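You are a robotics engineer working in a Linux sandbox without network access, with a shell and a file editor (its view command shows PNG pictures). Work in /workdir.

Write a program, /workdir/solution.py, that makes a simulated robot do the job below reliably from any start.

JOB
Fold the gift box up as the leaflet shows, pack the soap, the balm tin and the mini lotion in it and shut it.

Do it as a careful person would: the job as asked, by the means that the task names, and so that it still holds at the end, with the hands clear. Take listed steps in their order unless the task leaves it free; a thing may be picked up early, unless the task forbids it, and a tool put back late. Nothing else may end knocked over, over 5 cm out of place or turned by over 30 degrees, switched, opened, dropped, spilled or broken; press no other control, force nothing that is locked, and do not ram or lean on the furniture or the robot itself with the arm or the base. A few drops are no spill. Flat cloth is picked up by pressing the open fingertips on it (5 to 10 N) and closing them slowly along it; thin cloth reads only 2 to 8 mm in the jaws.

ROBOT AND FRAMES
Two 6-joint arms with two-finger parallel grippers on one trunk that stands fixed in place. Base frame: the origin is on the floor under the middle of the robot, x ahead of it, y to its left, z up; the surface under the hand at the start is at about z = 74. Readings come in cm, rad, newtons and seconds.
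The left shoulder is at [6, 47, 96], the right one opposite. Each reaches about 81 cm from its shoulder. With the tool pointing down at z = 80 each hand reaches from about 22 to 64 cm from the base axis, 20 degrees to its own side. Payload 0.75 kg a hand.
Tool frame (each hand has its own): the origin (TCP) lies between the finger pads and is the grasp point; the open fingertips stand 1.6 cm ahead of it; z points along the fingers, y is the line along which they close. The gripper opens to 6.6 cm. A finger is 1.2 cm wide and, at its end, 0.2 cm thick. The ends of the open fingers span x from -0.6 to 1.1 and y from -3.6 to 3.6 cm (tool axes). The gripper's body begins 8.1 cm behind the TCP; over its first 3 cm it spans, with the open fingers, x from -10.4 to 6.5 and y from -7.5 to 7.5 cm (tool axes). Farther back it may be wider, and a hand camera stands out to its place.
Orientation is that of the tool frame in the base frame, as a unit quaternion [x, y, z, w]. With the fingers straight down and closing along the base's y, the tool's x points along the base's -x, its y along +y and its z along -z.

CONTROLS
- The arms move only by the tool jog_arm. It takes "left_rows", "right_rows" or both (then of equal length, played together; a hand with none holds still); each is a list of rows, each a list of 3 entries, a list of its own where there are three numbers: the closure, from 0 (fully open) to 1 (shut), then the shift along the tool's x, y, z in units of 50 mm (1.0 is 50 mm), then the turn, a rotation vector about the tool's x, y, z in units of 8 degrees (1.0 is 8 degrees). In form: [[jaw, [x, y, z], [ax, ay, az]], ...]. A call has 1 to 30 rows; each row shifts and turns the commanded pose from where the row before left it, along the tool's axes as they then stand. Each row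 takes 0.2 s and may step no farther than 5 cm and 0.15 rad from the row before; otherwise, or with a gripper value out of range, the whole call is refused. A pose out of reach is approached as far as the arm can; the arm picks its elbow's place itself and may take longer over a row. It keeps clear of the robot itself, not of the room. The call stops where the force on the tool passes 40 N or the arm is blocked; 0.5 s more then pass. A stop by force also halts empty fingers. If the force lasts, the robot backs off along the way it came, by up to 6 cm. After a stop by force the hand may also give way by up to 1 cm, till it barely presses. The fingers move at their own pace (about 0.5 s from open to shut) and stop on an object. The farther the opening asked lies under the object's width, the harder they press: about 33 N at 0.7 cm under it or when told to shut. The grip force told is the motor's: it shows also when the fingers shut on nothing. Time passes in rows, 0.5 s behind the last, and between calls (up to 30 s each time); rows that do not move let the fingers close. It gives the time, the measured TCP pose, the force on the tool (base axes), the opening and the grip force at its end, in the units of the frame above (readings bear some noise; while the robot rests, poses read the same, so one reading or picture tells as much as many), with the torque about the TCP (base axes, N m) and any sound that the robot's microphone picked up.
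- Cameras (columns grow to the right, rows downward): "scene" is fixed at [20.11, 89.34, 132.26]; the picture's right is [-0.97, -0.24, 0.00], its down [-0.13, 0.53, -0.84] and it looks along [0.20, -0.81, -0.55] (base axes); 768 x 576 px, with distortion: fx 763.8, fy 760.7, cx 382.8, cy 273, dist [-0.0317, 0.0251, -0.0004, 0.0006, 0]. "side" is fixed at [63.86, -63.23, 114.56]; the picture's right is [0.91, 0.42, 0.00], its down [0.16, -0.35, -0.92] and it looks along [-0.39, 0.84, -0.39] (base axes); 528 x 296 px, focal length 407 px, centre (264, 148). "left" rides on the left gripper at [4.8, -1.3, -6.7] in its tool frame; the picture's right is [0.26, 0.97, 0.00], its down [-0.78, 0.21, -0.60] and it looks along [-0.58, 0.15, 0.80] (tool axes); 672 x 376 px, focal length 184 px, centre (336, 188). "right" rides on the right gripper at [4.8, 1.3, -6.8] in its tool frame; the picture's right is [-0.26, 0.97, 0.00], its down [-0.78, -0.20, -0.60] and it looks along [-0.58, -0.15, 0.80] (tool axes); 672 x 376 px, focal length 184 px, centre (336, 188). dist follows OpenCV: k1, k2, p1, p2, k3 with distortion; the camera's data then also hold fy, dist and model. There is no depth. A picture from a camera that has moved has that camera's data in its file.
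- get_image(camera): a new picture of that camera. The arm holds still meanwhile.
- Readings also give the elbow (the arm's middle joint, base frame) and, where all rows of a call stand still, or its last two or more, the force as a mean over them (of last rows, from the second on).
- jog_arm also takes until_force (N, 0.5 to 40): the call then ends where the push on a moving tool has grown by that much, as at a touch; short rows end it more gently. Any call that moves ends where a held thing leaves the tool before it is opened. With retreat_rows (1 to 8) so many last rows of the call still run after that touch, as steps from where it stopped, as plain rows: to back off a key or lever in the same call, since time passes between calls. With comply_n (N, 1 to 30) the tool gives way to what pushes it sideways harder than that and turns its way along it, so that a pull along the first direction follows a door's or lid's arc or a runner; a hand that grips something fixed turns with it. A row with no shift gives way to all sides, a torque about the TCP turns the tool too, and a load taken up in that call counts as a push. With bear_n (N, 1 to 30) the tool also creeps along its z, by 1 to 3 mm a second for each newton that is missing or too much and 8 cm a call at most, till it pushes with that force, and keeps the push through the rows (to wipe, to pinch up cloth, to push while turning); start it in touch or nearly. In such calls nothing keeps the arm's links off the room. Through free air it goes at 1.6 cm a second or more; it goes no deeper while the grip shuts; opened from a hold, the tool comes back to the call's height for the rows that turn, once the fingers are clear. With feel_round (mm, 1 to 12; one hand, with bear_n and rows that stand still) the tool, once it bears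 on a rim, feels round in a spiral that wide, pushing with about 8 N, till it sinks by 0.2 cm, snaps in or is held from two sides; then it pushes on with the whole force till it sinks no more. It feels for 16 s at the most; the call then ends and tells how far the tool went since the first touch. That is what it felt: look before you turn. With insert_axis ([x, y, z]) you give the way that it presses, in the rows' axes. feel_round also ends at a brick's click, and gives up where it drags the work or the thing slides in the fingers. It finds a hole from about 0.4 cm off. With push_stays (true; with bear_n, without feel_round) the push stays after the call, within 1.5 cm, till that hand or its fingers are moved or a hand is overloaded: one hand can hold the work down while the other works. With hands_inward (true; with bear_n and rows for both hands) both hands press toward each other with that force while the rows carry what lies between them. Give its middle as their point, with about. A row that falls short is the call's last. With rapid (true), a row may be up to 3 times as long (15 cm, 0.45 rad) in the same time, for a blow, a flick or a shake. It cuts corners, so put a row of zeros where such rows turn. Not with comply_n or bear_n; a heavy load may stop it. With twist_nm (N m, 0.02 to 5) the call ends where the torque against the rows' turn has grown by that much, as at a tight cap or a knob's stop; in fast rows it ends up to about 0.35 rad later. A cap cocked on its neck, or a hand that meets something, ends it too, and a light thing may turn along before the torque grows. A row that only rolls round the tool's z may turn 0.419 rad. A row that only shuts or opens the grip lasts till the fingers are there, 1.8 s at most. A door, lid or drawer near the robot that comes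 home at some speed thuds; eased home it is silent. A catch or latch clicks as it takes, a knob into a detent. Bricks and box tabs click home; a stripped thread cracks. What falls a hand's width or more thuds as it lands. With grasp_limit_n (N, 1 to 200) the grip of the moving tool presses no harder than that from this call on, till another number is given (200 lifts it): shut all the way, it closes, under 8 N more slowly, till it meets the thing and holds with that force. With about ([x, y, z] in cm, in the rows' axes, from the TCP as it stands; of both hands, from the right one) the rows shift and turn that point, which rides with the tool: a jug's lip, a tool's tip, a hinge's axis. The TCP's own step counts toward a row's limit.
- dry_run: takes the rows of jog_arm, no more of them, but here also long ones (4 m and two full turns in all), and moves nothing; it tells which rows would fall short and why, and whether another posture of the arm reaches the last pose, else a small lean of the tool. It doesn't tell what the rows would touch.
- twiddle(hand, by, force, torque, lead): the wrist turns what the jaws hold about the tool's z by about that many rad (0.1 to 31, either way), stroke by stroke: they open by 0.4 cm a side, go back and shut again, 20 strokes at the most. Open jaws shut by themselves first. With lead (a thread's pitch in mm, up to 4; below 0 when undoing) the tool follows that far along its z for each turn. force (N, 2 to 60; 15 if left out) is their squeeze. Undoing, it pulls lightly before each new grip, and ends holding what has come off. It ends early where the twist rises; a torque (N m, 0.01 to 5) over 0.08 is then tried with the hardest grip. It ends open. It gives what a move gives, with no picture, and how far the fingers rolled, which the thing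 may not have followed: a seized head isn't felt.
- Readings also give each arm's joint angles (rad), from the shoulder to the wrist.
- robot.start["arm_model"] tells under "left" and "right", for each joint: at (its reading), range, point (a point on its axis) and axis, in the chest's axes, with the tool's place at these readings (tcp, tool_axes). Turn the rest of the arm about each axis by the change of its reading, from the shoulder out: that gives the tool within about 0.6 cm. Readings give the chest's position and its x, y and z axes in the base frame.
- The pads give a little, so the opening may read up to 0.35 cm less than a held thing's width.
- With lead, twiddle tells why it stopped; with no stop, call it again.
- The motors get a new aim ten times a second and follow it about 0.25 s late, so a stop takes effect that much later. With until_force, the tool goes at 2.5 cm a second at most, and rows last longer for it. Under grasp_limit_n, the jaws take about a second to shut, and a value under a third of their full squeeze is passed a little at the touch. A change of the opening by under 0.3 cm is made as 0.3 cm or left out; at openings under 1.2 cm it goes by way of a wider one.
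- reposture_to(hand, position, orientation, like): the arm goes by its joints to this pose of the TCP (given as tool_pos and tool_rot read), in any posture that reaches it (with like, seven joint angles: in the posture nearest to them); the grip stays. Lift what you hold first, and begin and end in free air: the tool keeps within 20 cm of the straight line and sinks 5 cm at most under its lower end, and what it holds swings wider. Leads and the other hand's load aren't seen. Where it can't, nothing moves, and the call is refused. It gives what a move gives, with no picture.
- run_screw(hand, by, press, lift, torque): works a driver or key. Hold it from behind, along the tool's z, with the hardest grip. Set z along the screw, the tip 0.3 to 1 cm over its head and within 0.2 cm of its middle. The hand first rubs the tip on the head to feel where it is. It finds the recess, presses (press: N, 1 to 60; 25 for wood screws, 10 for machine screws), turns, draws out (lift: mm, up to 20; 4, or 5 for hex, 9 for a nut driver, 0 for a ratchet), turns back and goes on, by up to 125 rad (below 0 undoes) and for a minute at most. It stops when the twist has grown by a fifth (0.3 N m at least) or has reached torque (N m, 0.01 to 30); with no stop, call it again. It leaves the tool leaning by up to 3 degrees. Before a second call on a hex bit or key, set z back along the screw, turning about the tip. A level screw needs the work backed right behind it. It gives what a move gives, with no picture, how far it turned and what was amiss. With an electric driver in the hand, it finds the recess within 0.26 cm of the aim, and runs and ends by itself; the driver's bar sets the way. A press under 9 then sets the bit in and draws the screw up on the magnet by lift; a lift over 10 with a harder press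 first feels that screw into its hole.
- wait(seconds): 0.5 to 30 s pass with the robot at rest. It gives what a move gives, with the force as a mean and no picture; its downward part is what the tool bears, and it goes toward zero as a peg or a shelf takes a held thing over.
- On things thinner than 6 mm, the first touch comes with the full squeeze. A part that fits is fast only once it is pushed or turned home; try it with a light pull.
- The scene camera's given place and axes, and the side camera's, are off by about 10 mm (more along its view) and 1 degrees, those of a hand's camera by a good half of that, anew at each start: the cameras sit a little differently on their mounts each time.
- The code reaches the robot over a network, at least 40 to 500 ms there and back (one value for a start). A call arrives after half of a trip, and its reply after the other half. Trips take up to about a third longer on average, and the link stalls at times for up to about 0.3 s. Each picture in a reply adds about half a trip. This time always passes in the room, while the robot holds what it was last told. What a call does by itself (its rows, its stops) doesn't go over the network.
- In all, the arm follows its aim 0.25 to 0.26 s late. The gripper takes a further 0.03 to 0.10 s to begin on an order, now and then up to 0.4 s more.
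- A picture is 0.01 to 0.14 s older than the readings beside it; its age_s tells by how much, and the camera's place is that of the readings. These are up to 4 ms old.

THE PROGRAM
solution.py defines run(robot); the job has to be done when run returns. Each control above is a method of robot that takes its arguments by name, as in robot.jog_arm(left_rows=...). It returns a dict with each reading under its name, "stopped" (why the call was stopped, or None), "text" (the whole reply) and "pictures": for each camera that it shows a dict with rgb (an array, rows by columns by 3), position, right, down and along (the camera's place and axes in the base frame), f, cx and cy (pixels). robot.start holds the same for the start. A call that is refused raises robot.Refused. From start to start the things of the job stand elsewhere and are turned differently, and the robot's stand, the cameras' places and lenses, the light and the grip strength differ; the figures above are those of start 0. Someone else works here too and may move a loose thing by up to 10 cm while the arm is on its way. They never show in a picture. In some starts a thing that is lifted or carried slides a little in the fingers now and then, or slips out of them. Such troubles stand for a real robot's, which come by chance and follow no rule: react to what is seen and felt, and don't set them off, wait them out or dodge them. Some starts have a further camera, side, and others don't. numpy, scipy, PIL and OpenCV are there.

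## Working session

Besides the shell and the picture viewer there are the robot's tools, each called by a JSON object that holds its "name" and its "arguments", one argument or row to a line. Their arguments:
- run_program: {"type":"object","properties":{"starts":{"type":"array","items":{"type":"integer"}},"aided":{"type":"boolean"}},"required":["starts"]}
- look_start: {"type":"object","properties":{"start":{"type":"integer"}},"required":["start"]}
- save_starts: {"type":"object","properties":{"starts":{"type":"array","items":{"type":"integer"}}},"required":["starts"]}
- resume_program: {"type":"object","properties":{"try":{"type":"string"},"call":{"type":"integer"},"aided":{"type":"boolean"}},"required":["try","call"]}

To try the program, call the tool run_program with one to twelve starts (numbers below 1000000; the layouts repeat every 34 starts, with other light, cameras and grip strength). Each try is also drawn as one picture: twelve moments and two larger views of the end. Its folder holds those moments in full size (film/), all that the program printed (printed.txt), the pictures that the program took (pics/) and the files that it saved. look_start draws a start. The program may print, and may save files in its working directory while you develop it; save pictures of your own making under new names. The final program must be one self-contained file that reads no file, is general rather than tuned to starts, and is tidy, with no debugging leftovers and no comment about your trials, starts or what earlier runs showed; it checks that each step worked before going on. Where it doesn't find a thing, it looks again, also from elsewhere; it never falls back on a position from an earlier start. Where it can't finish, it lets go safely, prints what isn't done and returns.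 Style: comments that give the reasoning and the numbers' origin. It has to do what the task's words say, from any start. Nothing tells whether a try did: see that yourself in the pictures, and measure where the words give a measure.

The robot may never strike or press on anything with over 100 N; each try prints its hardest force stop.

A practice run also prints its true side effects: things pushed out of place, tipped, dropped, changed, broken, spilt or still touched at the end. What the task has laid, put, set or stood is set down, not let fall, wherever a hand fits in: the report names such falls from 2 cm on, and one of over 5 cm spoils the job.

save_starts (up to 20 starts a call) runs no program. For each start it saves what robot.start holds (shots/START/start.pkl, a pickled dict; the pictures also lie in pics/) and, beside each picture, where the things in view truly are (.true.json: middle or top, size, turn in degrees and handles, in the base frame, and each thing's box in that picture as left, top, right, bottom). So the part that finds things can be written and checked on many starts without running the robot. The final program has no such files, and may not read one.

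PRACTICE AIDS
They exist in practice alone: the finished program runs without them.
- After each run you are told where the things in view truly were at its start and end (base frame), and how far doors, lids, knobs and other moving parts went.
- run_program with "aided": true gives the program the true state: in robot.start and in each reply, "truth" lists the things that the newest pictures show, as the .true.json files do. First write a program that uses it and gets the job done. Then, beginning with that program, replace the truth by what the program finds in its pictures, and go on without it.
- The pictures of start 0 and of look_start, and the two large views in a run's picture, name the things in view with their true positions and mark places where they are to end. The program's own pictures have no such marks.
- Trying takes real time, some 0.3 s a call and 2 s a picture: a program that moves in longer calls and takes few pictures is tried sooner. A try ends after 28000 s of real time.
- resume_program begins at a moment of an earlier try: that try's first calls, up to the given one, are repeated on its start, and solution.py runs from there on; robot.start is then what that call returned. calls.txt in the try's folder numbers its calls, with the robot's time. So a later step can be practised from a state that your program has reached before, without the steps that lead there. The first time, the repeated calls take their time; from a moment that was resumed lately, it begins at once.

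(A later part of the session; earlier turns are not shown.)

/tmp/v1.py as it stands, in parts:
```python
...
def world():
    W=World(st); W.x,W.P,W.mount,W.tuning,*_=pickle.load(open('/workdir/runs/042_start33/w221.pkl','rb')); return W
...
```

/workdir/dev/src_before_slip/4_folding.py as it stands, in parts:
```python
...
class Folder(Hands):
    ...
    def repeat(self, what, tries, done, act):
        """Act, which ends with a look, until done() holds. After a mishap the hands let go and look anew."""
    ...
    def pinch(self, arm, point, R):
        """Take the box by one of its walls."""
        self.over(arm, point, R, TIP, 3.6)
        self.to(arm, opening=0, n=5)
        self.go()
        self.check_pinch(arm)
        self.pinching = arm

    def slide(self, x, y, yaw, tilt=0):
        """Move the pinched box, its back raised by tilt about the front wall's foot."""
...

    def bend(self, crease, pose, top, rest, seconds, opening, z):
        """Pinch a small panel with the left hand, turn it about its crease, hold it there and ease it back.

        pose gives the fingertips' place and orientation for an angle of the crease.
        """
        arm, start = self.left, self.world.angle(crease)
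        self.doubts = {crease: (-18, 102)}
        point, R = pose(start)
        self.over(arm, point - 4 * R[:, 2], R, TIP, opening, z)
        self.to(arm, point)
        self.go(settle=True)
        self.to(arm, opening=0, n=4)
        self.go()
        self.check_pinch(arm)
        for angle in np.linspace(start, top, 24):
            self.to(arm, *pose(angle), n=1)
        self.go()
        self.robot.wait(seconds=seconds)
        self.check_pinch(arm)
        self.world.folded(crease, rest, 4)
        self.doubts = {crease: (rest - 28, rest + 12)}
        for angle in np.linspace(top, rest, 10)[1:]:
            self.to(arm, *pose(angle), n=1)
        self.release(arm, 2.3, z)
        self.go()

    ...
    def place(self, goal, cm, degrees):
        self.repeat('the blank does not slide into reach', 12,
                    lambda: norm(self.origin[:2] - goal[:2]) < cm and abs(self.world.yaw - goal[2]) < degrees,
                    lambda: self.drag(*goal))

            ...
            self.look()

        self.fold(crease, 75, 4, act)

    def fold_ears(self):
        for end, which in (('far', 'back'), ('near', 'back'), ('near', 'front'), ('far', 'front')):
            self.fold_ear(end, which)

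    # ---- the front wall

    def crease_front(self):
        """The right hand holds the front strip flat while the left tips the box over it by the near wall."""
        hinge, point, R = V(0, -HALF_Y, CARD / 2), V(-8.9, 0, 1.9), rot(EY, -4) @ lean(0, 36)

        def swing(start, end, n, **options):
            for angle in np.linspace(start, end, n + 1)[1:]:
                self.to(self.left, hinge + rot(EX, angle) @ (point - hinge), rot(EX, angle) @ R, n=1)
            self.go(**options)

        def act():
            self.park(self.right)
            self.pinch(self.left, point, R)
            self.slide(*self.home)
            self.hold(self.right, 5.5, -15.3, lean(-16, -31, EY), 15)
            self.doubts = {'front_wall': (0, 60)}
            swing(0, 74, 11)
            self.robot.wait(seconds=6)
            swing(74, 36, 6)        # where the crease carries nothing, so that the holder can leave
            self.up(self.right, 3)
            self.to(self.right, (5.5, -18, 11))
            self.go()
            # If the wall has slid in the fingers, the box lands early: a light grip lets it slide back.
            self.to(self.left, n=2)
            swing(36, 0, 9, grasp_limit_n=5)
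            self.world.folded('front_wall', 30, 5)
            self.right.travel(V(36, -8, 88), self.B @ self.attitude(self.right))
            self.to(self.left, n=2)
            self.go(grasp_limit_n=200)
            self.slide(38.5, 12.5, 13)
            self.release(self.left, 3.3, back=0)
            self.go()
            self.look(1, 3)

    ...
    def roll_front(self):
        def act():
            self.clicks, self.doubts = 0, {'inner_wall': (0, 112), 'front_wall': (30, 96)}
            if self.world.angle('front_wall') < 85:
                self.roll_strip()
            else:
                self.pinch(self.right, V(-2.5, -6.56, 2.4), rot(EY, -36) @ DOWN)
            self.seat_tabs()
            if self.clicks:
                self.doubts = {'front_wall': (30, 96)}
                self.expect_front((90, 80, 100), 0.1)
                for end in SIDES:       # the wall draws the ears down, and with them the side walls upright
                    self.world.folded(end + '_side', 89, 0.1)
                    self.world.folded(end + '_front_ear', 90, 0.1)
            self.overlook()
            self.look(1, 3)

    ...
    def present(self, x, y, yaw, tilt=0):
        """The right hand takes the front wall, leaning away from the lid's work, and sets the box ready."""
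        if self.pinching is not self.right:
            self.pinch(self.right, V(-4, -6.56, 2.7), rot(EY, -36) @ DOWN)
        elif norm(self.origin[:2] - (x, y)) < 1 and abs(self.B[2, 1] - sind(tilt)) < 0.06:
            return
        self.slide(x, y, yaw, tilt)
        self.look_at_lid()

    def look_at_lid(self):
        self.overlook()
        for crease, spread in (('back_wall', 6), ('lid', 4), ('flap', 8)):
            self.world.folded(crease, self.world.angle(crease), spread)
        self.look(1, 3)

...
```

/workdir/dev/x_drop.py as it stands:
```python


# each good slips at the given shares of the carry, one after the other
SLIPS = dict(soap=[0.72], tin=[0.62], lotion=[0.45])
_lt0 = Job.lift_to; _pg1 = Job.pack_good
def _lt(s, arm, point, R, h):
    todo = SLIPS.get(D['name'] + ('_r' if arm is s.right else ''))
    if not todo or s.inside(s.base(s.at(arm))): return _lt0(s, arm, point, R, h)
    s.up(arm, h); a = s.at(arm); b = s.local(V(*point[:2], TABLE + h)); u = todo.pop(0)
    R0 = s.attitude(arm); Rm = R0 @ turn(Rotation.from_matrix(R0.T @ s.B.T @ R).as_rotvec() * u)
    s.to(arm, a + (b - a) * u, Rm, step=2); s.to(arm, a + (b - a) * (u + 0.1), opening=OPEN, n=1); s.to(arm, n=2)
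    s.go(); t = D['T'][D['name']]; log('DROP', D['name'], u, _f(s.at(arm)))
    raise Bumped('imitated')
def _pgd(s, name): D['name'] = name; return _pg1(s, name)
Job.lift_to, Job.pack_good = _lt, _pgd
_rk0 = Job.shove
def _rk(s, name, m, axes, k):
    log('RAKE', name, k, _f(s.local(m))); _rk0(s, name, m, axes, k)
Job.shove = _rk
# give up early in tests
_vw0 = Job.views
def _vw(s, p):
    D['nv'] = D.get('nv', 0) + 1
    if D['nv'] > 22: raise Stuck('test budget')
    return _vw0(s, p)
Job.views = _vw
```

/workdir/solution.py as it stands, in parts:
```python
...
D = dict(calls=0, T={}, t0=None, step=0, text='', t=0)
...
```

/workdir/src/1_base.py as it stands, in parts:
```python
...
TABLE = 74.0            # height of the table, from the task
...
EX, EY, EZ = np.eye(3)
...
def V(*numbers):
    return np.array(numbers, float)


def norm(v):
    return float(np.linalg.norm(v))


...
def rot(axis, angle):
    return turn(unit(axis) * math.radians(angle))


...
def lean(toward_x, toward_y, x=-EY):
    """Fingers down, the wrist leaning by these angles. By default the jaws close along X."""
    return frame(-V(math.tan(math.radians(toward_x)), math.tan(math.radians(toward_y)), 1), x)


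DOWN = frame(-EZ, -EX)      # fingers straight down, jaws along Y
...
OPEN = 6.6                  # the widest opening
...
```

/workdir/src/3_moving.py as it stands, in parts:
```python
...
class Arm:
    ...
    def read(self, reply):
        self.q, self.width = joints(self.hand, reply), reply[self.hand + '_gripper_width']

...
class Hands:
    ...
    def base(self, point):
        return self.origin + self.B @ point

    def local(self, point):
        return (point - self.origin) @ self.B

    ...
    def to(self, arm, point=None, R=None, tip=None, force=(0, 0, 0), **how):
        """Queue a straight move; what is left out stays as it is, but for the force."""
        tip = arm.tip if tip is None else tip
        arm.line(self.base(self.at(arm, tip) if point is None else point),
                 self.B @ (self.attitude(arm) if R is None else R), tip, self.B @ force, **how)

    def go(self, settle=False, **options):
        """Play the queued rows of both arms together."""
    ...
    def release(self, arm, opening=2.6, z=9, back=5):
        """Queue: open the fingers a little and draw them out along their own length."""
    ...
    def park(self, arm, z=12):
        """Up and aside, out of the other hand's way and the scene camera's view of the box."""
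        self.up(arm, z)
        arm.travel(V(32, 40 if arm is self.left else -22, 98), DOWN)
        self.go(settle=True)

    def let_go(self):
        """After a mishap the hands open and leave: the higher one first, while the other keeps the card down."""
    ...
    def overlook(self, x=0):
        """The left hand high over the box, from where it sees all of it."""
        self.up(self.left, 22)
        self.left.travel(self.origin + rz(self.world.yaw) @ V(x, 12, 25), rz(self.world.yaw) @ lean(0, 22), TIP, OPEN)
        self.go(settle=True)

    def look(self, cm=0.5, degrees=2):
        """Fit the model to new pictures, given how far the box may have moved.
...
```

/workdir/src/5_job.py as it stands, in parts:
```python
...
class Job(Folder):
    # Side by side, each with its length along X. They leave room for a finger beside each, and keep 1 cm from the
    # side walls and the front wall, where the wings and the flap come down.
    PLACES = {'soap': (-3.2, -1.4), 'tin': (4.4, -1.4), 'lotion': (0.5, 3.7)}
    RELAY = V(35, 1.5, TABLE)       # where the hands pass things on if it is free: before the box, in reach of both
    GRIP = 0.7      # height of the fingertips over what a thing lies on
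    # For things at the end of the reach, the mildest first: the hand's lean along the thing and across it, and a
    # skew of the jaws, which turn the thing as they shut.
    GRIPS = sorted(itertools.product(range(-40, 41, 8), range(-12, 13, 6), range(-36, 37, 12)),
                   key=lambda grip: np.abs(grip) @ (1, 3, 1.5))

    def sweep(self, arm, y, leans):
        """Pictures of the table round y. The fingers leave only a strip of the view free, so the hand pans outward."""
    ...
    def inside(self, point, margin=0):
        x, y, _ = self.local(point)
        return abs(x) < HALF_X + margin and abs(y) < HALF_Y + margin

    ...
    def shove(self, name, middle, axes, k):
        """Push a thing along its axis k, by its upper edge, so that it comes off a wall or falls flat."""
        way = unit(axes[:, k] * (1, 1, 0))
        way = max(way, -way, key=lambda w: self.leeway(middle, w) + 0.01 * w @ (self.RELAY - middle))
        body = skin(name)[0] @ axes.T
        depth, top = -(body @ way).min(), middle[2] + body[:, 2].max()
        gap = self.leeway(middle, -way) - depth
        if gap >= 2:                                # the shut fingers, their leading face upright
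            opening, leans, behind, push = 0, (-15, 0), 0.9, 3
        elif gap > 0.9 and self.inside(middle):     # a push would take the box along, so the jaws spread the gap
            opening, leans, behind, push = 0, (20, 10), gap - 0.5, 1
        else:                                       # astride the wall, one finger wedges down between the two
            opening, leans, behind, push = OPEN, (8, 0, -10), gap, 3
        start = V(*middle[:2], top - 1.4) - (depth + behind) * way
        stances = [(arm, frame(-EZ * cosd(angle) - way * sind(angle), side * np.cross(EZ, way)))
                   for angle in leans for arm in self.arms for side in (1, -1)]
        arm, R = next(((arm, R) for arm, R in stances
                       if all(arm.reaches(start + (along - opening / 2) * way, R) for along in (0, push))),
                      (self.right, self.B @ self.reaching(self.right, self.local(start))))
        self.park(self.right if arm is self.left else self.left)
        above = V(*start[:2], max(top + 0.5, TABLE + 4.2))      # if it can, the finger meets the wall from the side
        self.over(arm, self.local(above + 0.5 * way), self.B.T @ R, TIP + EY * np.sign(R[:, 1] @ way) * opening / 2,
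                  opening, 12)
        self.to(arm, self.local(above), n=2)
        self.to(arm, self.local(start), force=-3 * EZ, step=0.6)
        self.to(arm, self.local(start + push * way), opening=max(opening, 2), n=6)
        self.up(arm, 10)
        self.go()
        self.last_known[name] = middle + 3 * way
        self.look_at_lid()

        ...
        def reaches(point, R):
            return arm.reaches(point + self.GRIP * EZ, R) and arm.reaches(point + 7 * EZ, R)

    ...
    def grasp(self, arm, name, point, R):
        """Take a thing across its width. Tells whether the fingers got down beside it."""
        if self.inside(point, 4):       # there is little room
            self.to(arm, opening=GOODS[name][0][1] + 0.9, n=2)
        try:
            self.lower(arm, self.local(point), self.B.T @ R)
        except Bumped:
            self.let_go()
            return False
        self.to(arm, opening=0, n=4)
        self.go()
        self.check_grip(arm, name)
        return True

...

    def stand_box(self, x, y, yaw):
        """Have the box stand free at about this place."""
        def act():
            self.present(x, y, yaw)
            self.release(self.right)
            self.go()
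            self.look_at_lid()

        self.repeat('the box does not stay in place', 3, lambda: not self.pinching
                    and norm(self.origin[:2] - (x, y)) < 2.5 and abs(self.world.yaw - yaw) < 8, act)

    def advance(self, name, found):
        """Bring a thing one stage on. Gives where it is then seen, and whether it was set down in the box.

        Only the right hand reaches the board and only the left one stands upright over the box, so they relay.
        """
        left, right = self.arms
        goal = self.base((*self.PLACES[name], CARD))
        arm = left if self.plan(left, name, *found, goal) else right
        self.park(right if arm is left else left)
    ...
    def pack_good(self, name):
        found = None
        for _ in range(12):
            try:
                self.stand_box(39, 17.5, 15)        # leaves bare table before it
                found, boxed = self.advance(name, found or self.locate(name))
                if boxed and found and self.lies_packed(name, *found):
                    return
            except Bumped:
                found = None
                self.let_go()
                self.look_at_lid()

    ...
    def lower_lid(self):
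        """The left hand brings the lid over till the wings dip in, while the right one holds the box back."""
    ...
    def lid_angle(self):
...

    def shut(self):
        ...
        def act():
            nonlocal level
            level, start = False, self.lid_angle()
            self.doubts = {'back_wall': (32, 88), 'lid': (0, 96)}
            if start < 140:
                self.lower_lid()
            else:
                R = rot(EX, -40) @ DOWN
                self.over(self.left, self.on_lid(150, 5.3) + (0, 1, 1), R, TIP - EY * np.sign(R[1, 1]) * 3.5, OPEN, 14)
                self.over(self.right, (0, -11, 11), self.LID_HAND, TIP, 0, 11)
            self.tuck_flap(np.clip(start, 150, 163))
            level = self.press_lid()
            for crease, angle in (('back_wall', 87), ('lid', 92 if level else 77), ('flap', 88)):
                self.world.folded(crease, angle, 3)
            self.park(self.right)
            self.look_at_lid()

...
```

```bash
cd /workdir && cat dev/ls; sed -n '/pack lotion/,$p' runs/078_start146/log.txt | cut -c1-190 | head -50; sed -n '/DROP soap/,/#290/p' runs/078_start146/log.txt | cut -c1-150 | grep -v FIND
```

```text
#!/bin/bash
# ls rundir [from-pattern] : short log
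cat $1/log.txt | sed -E 's/(fbe|nbe|ffe|nfe|fs|ns)=-?[0-9]+\?? //g; s/(fw|gw|nw)=(8[6-9]|9[0-2])\?? //g; s/iw=(9[7-9]|10[0-2])\?? //; s/wt=(7[7-9]|8[0-2])\?? //' | sed -n "/${2:-==}/,/${3:-XXXX}/p" | cut -c1-${W:-190}
-- #402 t=856 pack lotion
#404 sweep<read_labels r -7.0,-24.8,20.3 e -0.1,-0.5,-0.7 F -4,-4,-1 | -0.1,0.0,0.5 bw=41 fbe=87 ffe=90? fs=89? gw=88 f=59 fw=89 iw=96 nbe=87 nfe=90? ns=89? nw=87 wt=83  
#405 FIND lotion right span 26 z 74.8 50.0,-5.0,74.8 yaw 303 | 50.3,-5.0,75.9 yaw -146.0 T0
#408 sweep<bare_spot r -5.3,-18.3,21.3 e 0.2,0.1,0.3 F -7,-6,-2 | -0.1,0.0,0.5 bw=41 fbe=87? ffe=90? fs=89? gw=88 f=59 fw=89 iw=96 nbe=87 nfe=90? ns=89 nw=87 wt=83  
#410 sweep<bare_spot r -5.4,-18.6,20.9 e 0.1,-0.1,-0.1 F 5,5,2 | -0.1,0.0,0.5 bw=41 fbe=87? ffe=90? fs=89? gw=88 f=59 fw=89 iw=96 nbe=87 nfe=90? ns=89 nw=87 wt=83  
#414 FIND lotion right span 1.2 z 74.8 50.3,-4.7,74.8 yaw 303 | 50.3,-5.0,75.9 yaw -146.0 T0
#417 grasp<carry r 5.6,-24.2,1.2 e -0.2,-0.3,-0.3 F -7,-4,2 w3.58 | -0.1,0.0,0.5 bw=41 fbe=87? ffe=90? fs=89 gw=88 f=59 fw=89 iw=96 nbe=87? nfe=90? ns=89 nw=87 wt=83  
#418 lift_to<_lt r -7.1,-13.9,4.7 e 0.5,0.5,-0.3 F 5,5,-3 w3.58 | -0.1,0.0,0.5 bw=41? fbe=87? ffe=90? fs=89 gw=88 f=59 fw=89 iw=96 nbe=87 nfe=90? ns=89 nw=87 wt=83  
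#421 set_down<carry r -7.9,-14.7,0.3 e -0.2,-0.4,-0.4 F -2,-4,5 w3.58 | -0.1,0.0,0.5 bw=41? fbe=87? ffe=90? fs=89 gw=88 f=59 fw=89 iw=96 nbe=87 nfe=90? ns=89 nw=87 wt=83  
#422 set_down<carry r -7.8,-14.4,9.6 e -0.2,-0.0,-0.4 F 0,1,-3 w4.48 | -0.1,0.0,0.5 bw=41? fbe=87? ffe=90? fs=89 gw=88 f=59 fw=89 iw=96 nbe=87 nfe=90? ns=89 nw=87 wt=83  
#423 FIND lotion right span 1.2 z 74.0 34.7,1.0,74.0 yaw 320 | 34.7,0.8,75.1 yaw -131.0 T0
#428 FIND lotion left span 1.2 z 74.0 34.3,0.8,74.0 yaw 318 | 33.8,0.7,75.1 yaw -130.0 T0
#433 grasp<carry l -8.4,-15.1,0.6 e -0.0,-0.2,-0.1 F -1,3,1 w0.00 | -0.1,0.0,0.6 bw=41 fbe=87 ffe=90 fs=89 gw=88? f=59? fw=89 iw=96 nbe=87 nfe=90 ns=89 nw=87? wt=83  
#434 let_go<pack_good r -16.0,-36.7,23.9 e 0.0,-0.1,-0.0 F 1,-0,-1 w5.99 | -0.1,0.0,0.6 bw=41 fbe=87 ffe=90 fs=89 gw=88? f=59? fw=89 iw=96 nbe=87 nfe=90 ns=89 nw=87? wt=83  
#435 let_go<pack_good r -16.0,-36.7,23.9 e 0.0,-0.1,-0.0 F -0,-1,0 w5.99 | -0.1,0.0,0.6 bw=41 fbe=87 ffe=90 fs=89 gw=88? f=59? fw=89 iw=96 nbe=87 nfe=90 ns=89 nw=87? wt=83  
#436 let_go<pack_good l -8.3,-15.3,0.9 e 0.1,-0.3,0.2 F -0,2,-1 w1.51 | -0.1,0.0,0.6 bw=41 fbe=87 ffe=90 fs=89 gw=88? f=59? fw=89 iw=96 nbe=87 nfe=90 ns=89 nw=87? wt=83  
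#437 let_go<pack_good l -8.3,-15.4,19.6 e 0.1,-0.3,-0.4 F -1,3,-1 w2.58 | -0.1,0.0,0.6 bw=41 fbe=87 ffe=90 fs=89 gw=88? f=59? fw=89 iw=96 nbe=87 nfe=90 ns=89 nw=87? wt=83  
#440 LOOK SLSLSL at 39.0,17.4,13.5 fw=91 wt=80 iw=100 bw=41 f=59 fs=89 ffe=90 fbe=88 gw=88 ns=89 nfe=90 nbe=87 nw=86  | -0.0,-0.1,0.5 bw=41 fbe=87 ffe=90? fs=89 gw=88 f=59 fw=89? iw=96? nbe=
#442 views<_vw l -8.8,-13.0,23.2 e 0.3,0.0,0.3 F -2,5,-1 | -0.0,-0.1,0.5 bw=41 fbe=87 ffe=90 fs=89 gw=88? f=59? fw=89 iw=96 nbe=87 nfe=90? ns=89 nw=87 wt=83  
#444 views<_vw l -12.1,-3.8,19.7 e -0.1,0.2,-0.2 F 2,-3,-1 | -0.0,-0.1,0.5 bw=41 fbe=87 ffe=90 fs=89? gw=88? f=59 fw=89 iw=96 nbe=87 nfe=90? ns=89 nw=87 wt=83  
#447 views<_vw r -12.9,-19.3,21.9 e -0.4,-0.1,-0.3 F -3,-3,-1 | -0.0,-0.1,0.5 bw=41 fbe=87? ffe=90? fs=89? gw=88 f=59 fw=89 iw=96 nbe=87 nfe=90? ns=89 nw=87 wt=83  
#449 views<_vw r -17.4,-23.9,19.2 e 0.2,0.5,0.4 F 3,4,-1 | -0.0,-0.1,0.5 bw=41 fbe=87 ffe=90? fs=89? gw=88 f=59 fw=89 iw=96 nbe=87 nfe=90? ns=89? nw=87 wt=83  
#452 BODY lotion n5 sc 0.84 26.3,-0.4,75.3 T21 | 26.3,-0.6,75.1 T0
#456 FIND lotion left span 1.2 z 74.2 26.1,-0.5,74.2 yaw 320 | 26.3,-0.6,75.1 yaw -130.0 T0
#461 grasp<carry l -16.7,-14.4,0.8 e 0.1,-0.1,-0.0 F 2,-5,6 w3.61 | -0.1,-0.0,0.5 bw=41 fbe=87? ffe=90 fs=89 gw=88? f=59? fw=89 iw=96 nbe=87 nfe=90 ns=89 nw=87 wt=83  
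#462 _lt<carry l -7.6,-4.2,7.1 e -0.3,0.1,0.1 F 2,-4,-1 | -0.1,-0.0,0.5 bw=41 fbe=87 ffe=90 fs=89 gw=88? f=59? fw=89 iw=96 nbe=87 nfe=90 ns=89 nw=87 wt=83  
DROP lotion 0.45 -7.3,-4.3,7.1
#463 let_go<pack_good r -15.7,-36.6,24.1 e 0.1,-0.1,-0.0 F 1,1,-0 | -0.1,-0.0,0.5 bw=41 fbe=87 ffe=90 fs=89 gw=88? f=59? fw=89 iw=96 nbe=87 nfe=90 ns=89 nw=87 wt=83  
#464 let_go<pack_good r -15.7,-36.6,24.1 e 0.1,-0.1,-0.0 F 2,0,1 | -0.1,-0.0,0.5 bw=41 fbe=87 ffe=90 fs=89 gw=88? f=59? fw=89 iw=96 nbe=87 nfe=90 ns=89 nw=87 wt=83  
#465 let_go<pack_good l -7.6,-4.1,7.2 e -0.0,0.0,0.0 F 1,-2,-1 | -0.1,-0.0,0.5 bw=41 fbe=87 ffe=90 fs=89 gw=88? f=59? fw=89 iw=96 nbe=87 nfe=90 ns=89 nw=87 wt=83  
#466 let_go<pack_good l -7.8,-3.9,19.9 e -0.2,0.3,-0.1 F 1,0,-2 | -0.1,-0.0,0.5 bw=41 fbe=87? ffe=90 fs=89 gw=88? f=59? fw=89 iw=96 nbe=87 nfe=90 ns=89 nw=87 wt=83  
#469 LOOK SLSLSL at 39.0,17.4,13.5 fw=91 wt=80 iw=100 bw=41 f=59 fs=89 ffe=90 fbe=88 gw=88 ns=89 nfe=90 nbe=87 nw=86  | -0.0,-0.1,0.5 bw=41 fbe=87 ffe=90? fs=89 gw=88 f=59 fw=89? iw=96? nbe=
#471 views<_vw l -8.0,-2.2,22.9 e 0.2,0.2,0.0 F -1,4,-2 | -0.0,-0.1,0.5 bw=41 fbe=87 ffe=90 fs=89? gw=88? f=59 fw=89 iw=96 nbe=87 nfe=90? ns=89 nw=87 wt=83  
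#473 views<_vw l -12.0,6.2,20.0 e 0.0,-0.1,0.1 F 2,-3,0 | -0.0,-0.1,0.5 bw=41 fbe=87 ffe=90? fs=89? gw=88 f=59 fw=89 iw=96 nbe=87 nfe=90? ns=89 nw=87 wt=83  
#476 views<_vw r -11.0,-9.1,21.9 e 0.2,-0.1,-0.3 F -4,-6,-1 | -0.0,-0.1,0.5 bw=41 fbe=87? ffe=90 fs=89? gw=88 f=59 fw=89 iw=96 nbe=87 nfe=90? ns=89 nw=87 wt=83  
#478 views<_vw r -15.4,-14.7,19.0 e 0.2,-0.0,0.2 F 3,4,-1 | -0.0,-0.1,0.5 bw=41 fbe=87? ffe=90? fs=89? gw=88 f=59 fw=89 iw=96 nbe=87 nfe=90? ns=89 nw=87 wt=83  
#481 BODY lotion n5 sc 0.85 29.9,2.9,75.2 T24 | 29.8,2.6,75.1 T180
#485 FIND lotion left span 1.2 z 74.1 29.7,2.6,74.1 yaw 324 | 29.8,2.6,75.1 yaw 54.0 T180
#490 grasp<carry l -12.2,-12.3,1.1 e 0.4,-0.3,0.3 F 1,-1,6 w3.58 | -0.1,-0.0,0.5 bw=41 fbe=87 ffe=90 fs=89 gw=88? f=59? fw=89 iw=96 nbe=87 nfe=90 ns=89 nw=87? wt=83  
#491 lift_to<_lt l 0.5,3.9,6.9 e 0.1,0.1,-0.1 F 2,-3,-2 w3.56 | -0.1,-0.0,0.5 bw=41 fbe=87 ffe=90 fs=89 gw=88 f=59? fw=89 iw=96 nbe=87 nfe=90? ns=89 nw=87? wt=83  
#494 set_down<carry l 0.4,3.7,1.4 e 0.0,-0.1,0.4 F 0,3,12 w3.53 | -0.1,-0.0,0.5 bw=41 fbe=87 ffe=90 fs=89 gw=88? f=59? fw=89 iw=96 nbe=87 nfe=90 ns=89 nw=87? wt=83  
#495 set_down<carry l 0.2,4.0,9.6 e -0.2,0.2,-0.4 F 0,0,-3 w4.45 | -0.1,-0.0,0.5 bw=41 fbe=87 ffe=90? fs=89 gw=88 f=59? fw=89 iw=96 nbe=87 nfe=90? ns=89 nw=87 wt=83  
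#498 FIND lotion left span 1.2 z 74.3 38.0,20.9,74.3 yaw 13 | 38.2,20.9,75.4 yaw 104.0 T180
#499 pack<run l -0.1,1.8,14.0 e -0.1,-0.2,-0.0 F 0,0,-2 | -0.1,-0.0,0.5 bw=41 fbe=87 ffe=90? fs=89 gw=88 f=59? fw=89 iw=96 nbe=87 nfe=90? ns=89 nw=87 wt=83  
#500 FIND soap left span 1.2 z 74.3 none | 35.8,14.8,75.4 yaw -169.0 T180
#500 BODY soap n1 sc 0.98 35.6,15.0,75.4 T0 | 35.8,14.8,75.4 T180
#500 FIND tin left span 1.2 z 74.3 none | 43.4,16.7,75.3 yaw -75.0 T180
#500 BODY tin n1 sc 0.97 43.5,16.7,75.3 T0 | 43.4,16.7,75.3 T180
#500 FIND lotion left span 1.2 z 74.3 38.1,20.8,74.3 yaw 13 | 38.2,20.9,75.4 yaw 104.0 T180
FINISHED t=1027 -0.1,-0.0,0.5 bw=41 fbe=87 ffe=90? fs=89 gw=88 f=59? fw=89 iw=96 nbe=87 nfe=90? ns=89 nw=87 wt=83
DROP soap 0.72 -4.2,-3.6,6.9
#268 let_go<pack_good r -16.5,-36.0,24.0 e 0.0,-0.1,-0.0 F 3,1,1 | -0.1,-0.0,-0.3 bw=41 fbe=87 ffe=90 fs=89 gw=88? f=59? fw=90 iw=100 nbe=87 nfe=90 ns
#269 let_go<pack_good r -16.5,-36.0,24.0 e 0.0,-0.1,0.0 F 2,2,0 | -0.1,-0.0,-0.3 bw=41 fbe=87 ffe=90 fs=89 gw=88? f=59? fw=90 iw=100 nbe=87 nfe=90 ns=
#270 let_go<pack_good l -4.1,-3.6,6.8 e -0.1,-0.0,0.0 F -1,2,1 | -0.1,-0.0,-0.3 bw=41 fbe=87 ffe=90 fs=89 gw=88? f=59? fw=90 iw=100 nbe=87 nfe=90 ns=8
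#271 let_go<pack_good l -4.2,-3.8,19.8 e -0.2,-0.2,-0.2 F 0,-0,-3 | -0.1,-0.0,-0.3 bw=41 fbe=87 ffe=90 fs=89 gw=88? f=59? fw=90 iw=100 nbe=87 nfe=90 n
#274 LOOK SLSLSL at 39.0,17.1,14.4 fw=91 wt=80 iw=100 bw=41 f=59 fs=89 ffe=90 fbe=88 gw=88 ns=89 nfe=90 nbe=87 nw=86  | -0.0,-0.1,-0.4 bw=41 fbe=87 ff
#276 views<_vw l -4.7,-1.6,23.0 e 0.2,0.2,0.1 F -2,4,-1 | -0.0,-0.1,-0.4 bw=41 fbe=87? ffe=90 fs=89? gw=88 f=59 fw=90 iw=100 nbe=87 nfe=90? ns=89 nw=8
#278 views<_vw l -9.2,6.7,19.8 e -0.0,0.1,-0.1 F 1,-2,0 | -0.0,-0.1,-0.4 bw=41 fbe=87 ffe=90? fs=89? gw=88 f=59 fw=90 iw=100 nbe=87 nfe=90? ns=89 nw=8
#281 views<_vw r -8.1,-8.2,22.4 e -0.1,-0.0,0.2 F -5,-6,-1 | -0.0,-0.1,-0.4 bw=41 fbe=87? ffe=90 fs=89? gw=88 f=59 fw=90 iw=100 nbe=87 nfe=90? ns=89 n
#283 views<_vw r -12.5,-13.4,18.8 e 0.2,0.2,0.0 F 2,4,1 | -0.0,-0.1,-0.4 bw=41 fbe=87? ffe=90 fs=89? gw=88 f=59 fw=90 iw=100 nbe=87? nfe=90? ns=89 nw=
#286 BODY soap n5 sc 0.64 35.8,11.9,76.7 T89 | 35.7,11.9,76.7 T90
RAKE soap 2 -4.4,-4.3,2.7
#290 shove<_rk l -4.5,-6.4,9.8 e -0.1,0.0,-0.2 F -0,-0,-2 | -0.1,0.3,-0.4 bw=41 fbe=87 ffe=90? fs=89 gw=88? f=59? fw=89 iw=96 nbe=87 nfe=90? ns=89 nw=
```

```bash
cd /workdir && sed -i 's/^SLIPS = .*/SLIPS = dict(soap=[0.78], tin=[0.54, 0.7], lotion=[0.52])/' dev/x_drop.py; dev/mk runs/071_start143/w253.pkl dev/x_drop.py stop=shut
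```

```text
(no output)
```

{"name": "resume_program", "arguments": {
  "try": "071_start143",
  "call": 253,
  "aided": true
}}

```text
start 143: the program ran to its end; ended at 899 s after 173 calls; force stops 0; side effects: none; picture: runs/079_start143/film.png
truly, at the start (base frame, cm): gift box middle [40.9, 7.1, 74.1], turned 19.0 degrees; soap middle [41.9, -29.4, 75.9], turned 149.0 degrees; gift box inside top [40.9, 7.3, 74.3], turned 19.0 degrees; balm tin middle [46.3, -21.8, 75.8], turned 133.0 degrees; mini lotion middle [52.5, -15.4, 75.9], turned -132.0 degrees; parts board middle [47.1, -22.4, 74.4], turned 143.0 degrees; gift box left back ear middle [27.5, 12.3, 74.1], turned to 0.0 degrees (shut 90.0, open 0.0); gift box left side middle [30.5, 3.5, 74.1], turned to 0.0 degrees (shut 90.0, open 0.0); gift box back wall middle [37.9, 16.0, 74.1], turned to -0.0 degrees (shut 90.0, open 0.0); gift box left lid wing middle [25.5, 21.3, 74.1], turned to 0.0 degrees (shut 90.0, open 0.0); gift box left front ear middle [33.6, -5.5, 74.1], turned to -0.0 degrees (shut 90.0, open 0.0); gift box inner wall middle [45.8, -6.8, 74.1], turned to 0.0 degrees (shut 90.0, open 0.0); gift box lid middle [35.0, 24.3, 74.1], turned to -0.0 degrees (shut 90.0, open 0.0); gift box front wall middle [44.0, -1.7, 74.1], turned to -0.0 degrees (shut 90.0, open 0.0); gift box wall top middle [44.9, -4.3, 74.1], turned to -0.0 degrees (shut 90.0, open 0.0); gift box right back ear middle [48.3, 19.5, 74.1], turned to 0.0 degrees (shut 90.0, open 0.0)
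truly, at the end (base frame, cm): gift box middle [39.5, 20.0, 74.1], turned 11.0 degrees; soap middle [36.4, 17.9, 75.4], turned -169.0 degrees; gift box inside top [39.4, 20.2, 74.3], turned 11.0 degrees; balm tin middle [46.3, -21.8, 75.8], turned 133.0 degrees; mini lotion middle [52.5, -15.4, 75.9], turned -132.0 degrees; gift box wall top middle [40.8, 13.5, 79.0], turned to 79.5 degrees (shut 90.0, open 0.0); gift box left front ear middle [35.1, 12.4, 76.6], turned to 89.6 degrees (shut 90.0, open 0.0); gift box lid flap middle [35.5, 39.5, 87.6], turned to 59.3 degrees (shut 90.0, open 0.0); gift box left side middle [31.0, 18.3, 76.6], turned to 88.8 degrees (shut 90.0, open 0.0); gift box inner wall middle [40.7, 13.9, 76.7], turned to 99.5 degrees (shut 90.0, open 0.0); gift box front wall middle [40.9, 13.2, 76.6], turned to 89.5 degrees (shut 90.0, open 0.0); gift box lid middle [36.4, 35.1, 81.5], turned to -0.2 degrees (shut 90.0, open 0.0); gift box left back ear middle [32.2, 25.4, 76.6], turned to 86.3 degrees (shut 90.0, open 0.0); gift box right lid wing middle [44.7, 35.8, 83.0], turned to 86.5 degrees (shut 90.0, open 0.0); gift box left lid wing middle [28.5, 32.5, 83.0], turned to 87.7 degrees (shut 90.0, open 0.0); gift box right front ear middle [46.5, 14.7, 76.6], turned to 89.6 degrees (shut 90.0, open 0.0)
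truly, parts that move: gift box left back ear turns from 90 (shut) to 0 (open) degrees: 0 at the start, -20.1 to 149.8 on the way, 86.3 at the end; gift box left side turns from 90 (shut) to 0 (open) degrees: 0 at the start, 0 to 143.3 on the way, 88.8 at the end; gift box back wall turns from 90 (shut) to 0 (open) degrees: -0 at the start, -1.2 to 44.6 on the way, 40.9 at the end; gift box left lid wing turns from 90 (shut) to 0 (open) degrees: 0 at the start, 0 to 146.8 on the way, 87.7 at the end; gift box left front ear turns from 90 (shut) to 0 (open) degrees: -0 at the start, -20.2 to 151.5 on the way, 89.6 at the end; gift box inner wall turns from 90 (shut) to 0 (open) degrees: 0 at the start, 0 to 109.8 on the way, 99.5 at the end; gift box lid turns from 90 (shut) to 0 (open) degrees: -0 at the start, -0.2 to 10.9 on the way, -0.2 at the end; gift box front wall turns from 90 (shut) to 0 (open) degrees: -0 at the start, -4.5 to 90.3 on the way, 89.5 at the end
stopped at pack the box does not stay in place
```

```bash
cd /workdir && dev/pk | head -60
```

```text
-- #253 t=598 pack soap
-- #253 t=598 try: the box does not stay in place
#280 set_down<carry r -8.5,-14.4,0.5
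#286 BODY soap n1 sc 0.85 35.1,1.2,75.1 T0 | 35.0,1.3,75.1 T0
DROP soap 0.78 -3.9,-3.0,6.9
#311 BODY soap n5 sc 0.51 36.7,12.1,76.6 T89 | 36.6,12.2,76.7 T90
RAKE soap 2 -4.1,-4.4,2.6
#328 BODY soap n4 sc 0.55 36.1,14.2,76.7 T88 | 36.1,14.3,76.7 T90
RAKE soap 2 -4.3,-4.3,2.6
#345 BODY soap n4 sc 0.53 35.3,16.5,76.7 T89 | 35.5,16.6,76.7 T90
RAKE soap 2 -4.4,-2.6,2.7
#362 BODY soap n4 sc 0.69 34.7,20.1,75.3 T9 | 34.8,20.2,75.4 T180
#366 BODY soap n1 sc 0.98 34.9,20.2,75.3 T0 | 34.8,20.2,75.4 T180
#375 set_down<carry l -3.4,-1.3,0.9
#379 BODY soap n1 sc 0.98 36.0,18.1,75.4 T0 | 36.0,18.1,75.4 T180
-- #379 t=839 pack tin
-- #379 t=839 try: the box does not stay in place
#380 over<pinch r 0.9,-11.5,13.0 BUMPED out of reach
#381 let_go<stand_box r 0.5,-12.1,13.2 BUMPED out of reach
#382 let_go<stand_box r 0.9,-12.4,13.2 BUMPED out of reach
#385 let_go<stand_box l -0.8,1.2,9.8 BUMPED out of reach
#388 overlook<stand_box l -1.4,2.6,17.6 BUMPED stopped in row 3 (left hand): the arm was blocked (hand on the other arm); the comm
-- #395 t=864 try: the box does not stay in place
#397 over<pinch r -4.0,-6.3,4.7 BUMPED out of reach
-- #404 t=874 try: the box does not stay in place
#406 over<pinch r -4.1,-6.6,3.6 BUMPED out of reach
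-- #413 t=884 try: the box does not stay in place
#415 over<pinch r -3.9,-6.1,5.6 BUMPED out of reach
STOPPED pack Stuck('the box does not stay in place') ['pack_good:1830', 'stand_box:1789', '_repeat:2065', 'repeat:1032']
```

```bash
cd /workdir && python3 - <<'EOF'
p='src/5_job.py'; s=open(p).read()
i=s.index('        if gap >= 2:  '); j=s.index('        stances = ')
s=s[:i]+'''        if gap >= 2:                                # the shut fingers push, their leading face upright
            opening, leans, behind, sink, push = 0, (-15, 0), depth + 0.9, 1.1, 3
        elif top > TABLE + 4.4:                     # as high as the wall: a finger on its top draws it over
            opening, leans, behind, sink, push = 0, (0, -15), -0.4, 0, 3.5
        elif gap > 0.9 and self.inside(middle):     # a push would take the box along, so the jaws spread the gap
            opening, leans, behind, sink, push = 0, (20, 10), depth + gap - 0.5, 0.9, 1
        else:                                       # astride the wall, one finger wedges down between the two
            opening, leans, behind, sink, push = OPEN, (8, 0, -10), depth + gap, 1.3, 3
        start = V(*middle[:2], top - sink) - behind * way
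'''+s[j:]
s=s.replace("self.to(arm, self.local(start + push * way), opening=max(opening, 2), n=6)","self.to(arm, self.local(start + push * way), force=-3 * EZ, opening=opening or 2 * (push == 1), n=6)")
i=s.index('    def stand_box(self'); j=s.index('    def advance(self')
s=s[:i]+s[j:]
s=s.replace("self.stand_box(39, 17.5, 15)        # leaves bare table before it","self.stand_box(*self.STAND)")
s=s.replace("    RELAY = V(","    STAND = (39, 17.5, 15)          # the box's place and heading, which leave bare table before it\n    RELAY = V(")
s=s.replace('''            if start < 140:
                self.lower_lid()
''','''            if start < 140:
                self.lower_lid()
''')
s=s.replace('''            nonlocal level
            level, start = False, self.lid_angle()
''','''            nonlocal level
            if self.lid_angle() < 90:
                self.stand_box(*self.STAND)
            level, start = False, self.lid_angle()
''')
open(p,'w').write(s)

p='src/4_folding.py'; s=open(p).read()
s=s.replace('''                self.let_go()
                self.overlook()
                self.look(2, 8)
''','''                self.let_go()
                self.park(self.right)
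                self.overlook()
                self.look(2, 8)
''')
s=s.replace('''    def bend(self, crease''','''    def stand_box(self, x, y, yaw):
        """Have the box stand free at about this place. Unless a hand has it, the left one takes the near wall."""
        def act():
            if not self.pinching:
                self.park(self.right)
                self.pinch(self.left, V(-8.85, -1, 3.1), lean(0, 10))
            self.slide(x, y, yaw)
            self.release(self.pinching)
            self.go()
            self.look_at_lid()

        self.repeat('the box does not stay in place', 4, lambda: not self.pinching
                    and norm(self.origin[:2] - (x, y)) < 2.5 and abs(self.world.yaw - yaw) < 8, act)

    def bend(self, crease''')
s=s.replace('''            self.clicks, self.doubts = 0, {'inner_wall': (0, 112), 'front_wall': (30, 96)}
''','''            self.stand_box(*self.ROLLING)
            self.clicks, self.doubts = 0, {'inner_wall': (0, 112), 'front_wall': (30, 96)}
''').replace("self.slide(38.5, 12.5, 13)","self.slide(*self.ROLLING)")
s=s.replace('''    # ---- the front wall

''','''    # ---- the front wall

    ROLLING = (38.5, 12.5, 13)

''')
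s=s.replace('''        if self.pinching is not self.right:
            self.pinch(self.right, V(-4, -6.56, 2.7), rot(EY, -36) @ DOWN)
''','''        if self.pinching is not self.right:
            point, R = V(-4, -6.56, 2.7), rot(EY, -36) @ DOWN
            if not all(self.right.reaches(self.base(point + z * EZ), self.B @ R) for z in (0, 6)):
                self.stand_box(40, 12, yaw)
            self.pinch(self.right, point, R)
''')
open(p,'w').write(s)
EOF
sed -i 's/^SLIPS = .*/SLIPS = dict(soap=[0.78, 0.92], tin=[0.54, 0.7], lotion=[0.52])/' dev/x_drop.py
cat > dev/x_push.py <<'EOF'


# before the tin is packed, the box is put 6 cm astray (without the program's knowing the way back)
_pg2 = Job.pack_good
def _pgp(s, name):
    if name == 'tin' and not D.get('pushed'):
        D['pushed'] = 1; s.stand_box(43, 24, -5)
    return _pg2(s, name)
Job.pack_good = _pgp
EOF
dev/mk runs/071_start143/w253.pkl dev/x_drop.py dev/x_push.py
```

```text
(no output)
```

{"name": "resume_program", "arguments": {
  "try": "071_start143",
  "call": 253,
  "aided": true
}}

```text
start 143: the program ran to its end; ended at 1206 s after 333 calls; force stops 0; side effects: none; picture: runs/080_start143/film.png
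truly, at the start (base frame, cm): gift box middle [40.9, 7.1, 74.1], turned 19.0 degrees; soap middle [41.9, -29.4, 75.9], turned 149.0 degrees; gift box inside top [40.9, 7.3, 74.3], turned 19.0 degrees; balm tin middle [46.3, -21.8, 75.8], turned 133.0 degrees; mini lotion middle [52.5, -15.4, 75.9], turned -132.0 degrees; parts board middle [47.1, -22.4, 74.4], turned 143.0 degrees; gift box left back ear middle [27.5, 12.3, 74.1], turned to 0.0 degrees (shut 90.0, open 0.0); gift box left side middle [30.5, 3.5, 74.1], turned to 0.0 degrees (shut 90.0, open 0.0); gift box back wall middle [37.9, 16.0, 74.1], turned to -0.0 degrees (shut 90.0, open 0.0); gift box left lid wing middle [25.5, 21.3, 74.1], turned to 0.0 degrees (shut 90.0, open 0.0); gift box left front ear middle [33.6, -5.5, 74.1], turned to -0.0 degrees (shut 90.0, open 0.0); gift box inner wall middle [45.8, -6.8, 74.1], turned to 0.0 degrees (shut 90.0, open 0.0); gift box lid middle [35.0, 24.3, 74.1], turned to -0.0 degrees (shut 90.0, open 0.0); gift box front wall middle [44.0, -1.7, 74.1], turned to -0.0 degrees (shut 90.0, open 0.0); gift box wall top middle [44.9, -4.3, 74.1], turned to -0.0 degrees (shut 90.0, open 0.0); gift box right back ear middle [48.3, 19.5, 74.1], turned to 0.0 degrees (shut 90.0, open 0.0)
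truly, at the end (base frame, cm): gift box middle [38.9, 17.1, 74.1], turned 14.0 degrees; soap middle [36.4, 14.6, 75.4], turned -165.0 degrees; gift box inside top [38.9, 17.2, 74.3], turned 14.0 degrees; balm tin middle [44.1, 16.8, 75.3], turned -139.0 degrees; mini lotion middle [38.5, 20.8, 75.4], turned -74.0 degrees; gift box back wall middle [37.2, 23.9, 76.6], turned to 87.4 degrees (shut 90.0, open 0.0); parts board middle [47.1, -22.4, 74.4], turned 143.0 degrees; gift box left back ear middle [31.5, 22.0, 76.6], turned to 89.4 degrees (shut 90.0, open 0.0); gift box lid middle [38.7, 17.7, 78.9], turned to 92.7 degrees (shut 90.0, open 0.0); gift box left lid wing middle [30.8, 15.4, 77.1], turned to 87.7 degrees (shut 90.0, open 0.0); gift box right lid wing middle [46.8, 19.5, 77.1], turned to 87.7 degrees (shut 90.0, open 0.0); gift box left side middle [30.5, 14.9, 76.6], turned to 89.5 degrees (shut 90.0, open 0.0); gift box right side middle [47.3, 19.2, 76.6], turned to 89.2 degrees (shut 90.0, open 0.0); gift box wall top middle [40.5, 10.7, 79.0], turned to 79.7 degrees (shut 90.0, open 0.0); gift box lid flap middle [40.3, 11.5, 77.0], turned to 86.9 degrees (shut 90.0, open 0.0); gift box inner wall middle [40.4, 11.0, 76.7], turned to 99.3 degrees (shut 90.0, open 0.0)
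truly, parts that move: gift box left back ear turns from 90 (shut) to 0 (open) degrees: 0 at the start, 0 to 90 on the way, 89.4 at the end; gift box left side turns from 90 (shut) to 0 (open) degrees: 0 at the start, 0 to 89.6 on the way, 89.5 at the end; gift box back wall turns from 90 (shut) to 0 (open) degrees: -0 at the start, -0 to 90.5 on the way, 87.4 at the end; gift box left lid wing turns from 90 (shut) to 0 (open) degrees: 0 at the start, 0 to 87.7 on the way, 87.7 at the end; gift box left front ear turns from 90 (shut) to 0 (open) degrees: -0 at the start, -0 to 89.6 on the way, 89.6 at the end; gift box inner wall turns from 90 (shut) to 0 (open) degrees: 0 at the start, 0 to 100.2 on the way, 99.3 at the end; gift box lid turns from 90 (shut) to 0 (open) degrees: -0 at the start, -0.6 to 92.7 on the way, 92.7 at the end; gift box front wall turns from 90 (shut) to 0 (open) degrees: -0 at the start, -0 to 90.6 on the way, 89.5 at the end
finished
```

```bash
cd /workdir && dev/pk | head -70
```

```text
-- #253 t=598 pack soap
-- #253 t=598 try: the box does not stay in place
#277 set_down<carry r -8.5,-14.1,0.7
#283 BODY soap n1 sc 0.81 35.2,1.4,75.1 T0 | 35.0,1.4,75.1 T0
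DROP soap 0.78 -3.9,-3.0,6.9
#308 BODY soap n5 sc 0.75 35.4,16.2,75.5 T23 | 35.5,16.2,75.4 T180
#312 BODY soap n1 sc 0.91 35.5,16.2,75.5 T0 | 35.5,16.2,75.4 T180
#321 set_down<carry l -3.3,-1.3,1.1
#325 BODY soap n1 sc 0.97 37.1,15.5,75.4 T0 | 37.0,15.5,75.4 T180
-- #325 t=713 try: the box does not stay in place
-- #334 t=728 pack tin
-- #334 t=728 try: the box does not stay in place
#362 set_down<carry r -8.2,-14.9,0.5
DROP tin 0.54 -0.4,-6.5,6.9
#391 BODY tin n4 sc 0.79 41.8,2.1,75.3 T12 | 42.0,1.7,75.0 T180
#395 BODY tin n1 sc 0.93 41.9,1.6,75.3 T0 | 42.0,1.7,75.0 T180
DROP tin 0.7 3.1,-4.5,7.2
#418 BODY tin n4 sc 0.63 45.0,6.0,75.7 T23 | 45.2,5.8,75.0 T0
#431 set_down<carry l 4.1,-1.4,1.3
-- #435 t=899 pack lotion
#454 set_down<carry r -8.2,-14.9,0.5
DROP lotion 0.52 -2.9,-3.6,6.9
#485 BODY lotion n5 sc 0.66 35.8,7.8,74.8 T41 | 35.6,7.6,75.1 T0
RAKE lotion 1 -5.6,-8.9,1.1
#508 BODY lotion n5 sc 0.70 36.2,4.7,75.1 T10 | 36.5,4.9,75.1 T0
RAKE lotion 1 -6.7,-9.5,1.0
-- #519 t=1078 try: the box does not stay in place
#540 BODY lotion n5 sc 0.83 37.4,2.7,75.1 T11 | 37.2,2.6,75.1 T0
#544 BODY lotion n1 sc 0.87 37.2,2.6,75.1 T0 | 37.2,2.6,75.1 T0
#553 set_down<carry l 0.4,3.6,1.0
#559 BODY soap n1 sc 0.98 36.1,14.7,75.4 T0 | 36.3,14.7,75.4 T180
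-- #563 t=1149 try: the lid is not shut
FINISHED t=1206 0.0,0.1,-0.4 bw=87 fbe=90 ffe=90? fs=89 gw=88 f=87 fw=90? iw=99? l=93 nbe=89 nfe=90? ns=90 nw=88 wt=80
```

```bash
cd /workdir && dev/mk && cp -r src dev/src_after_slip && cat dev/sum
```

```text
#!/bin/bash
# sum RUNPREFIX: what was not plain sailing
cd /workdir; for r in runs/$1*; do echo "## $r"; awk '/^-- /{k=$0; sub(/^-- #[0-9]+ t=[0-9]+ /,"",k); if(k==p)print substr($0,1,70); p=k} /^STOP|^FINI|BUMP|OFF|stopped in|thud|!.* at /{s=$0; sub(/\|.*(stopped in|heard|BUMP)/,"| &",s); if($0~/BUMP/){i=index($0,"BUMP"); print substr($0,1,60),substr($0,i,90)} else {sub(/ \|.*/,""); print substr($0,1,150)}}' $r/log.txt; done
```

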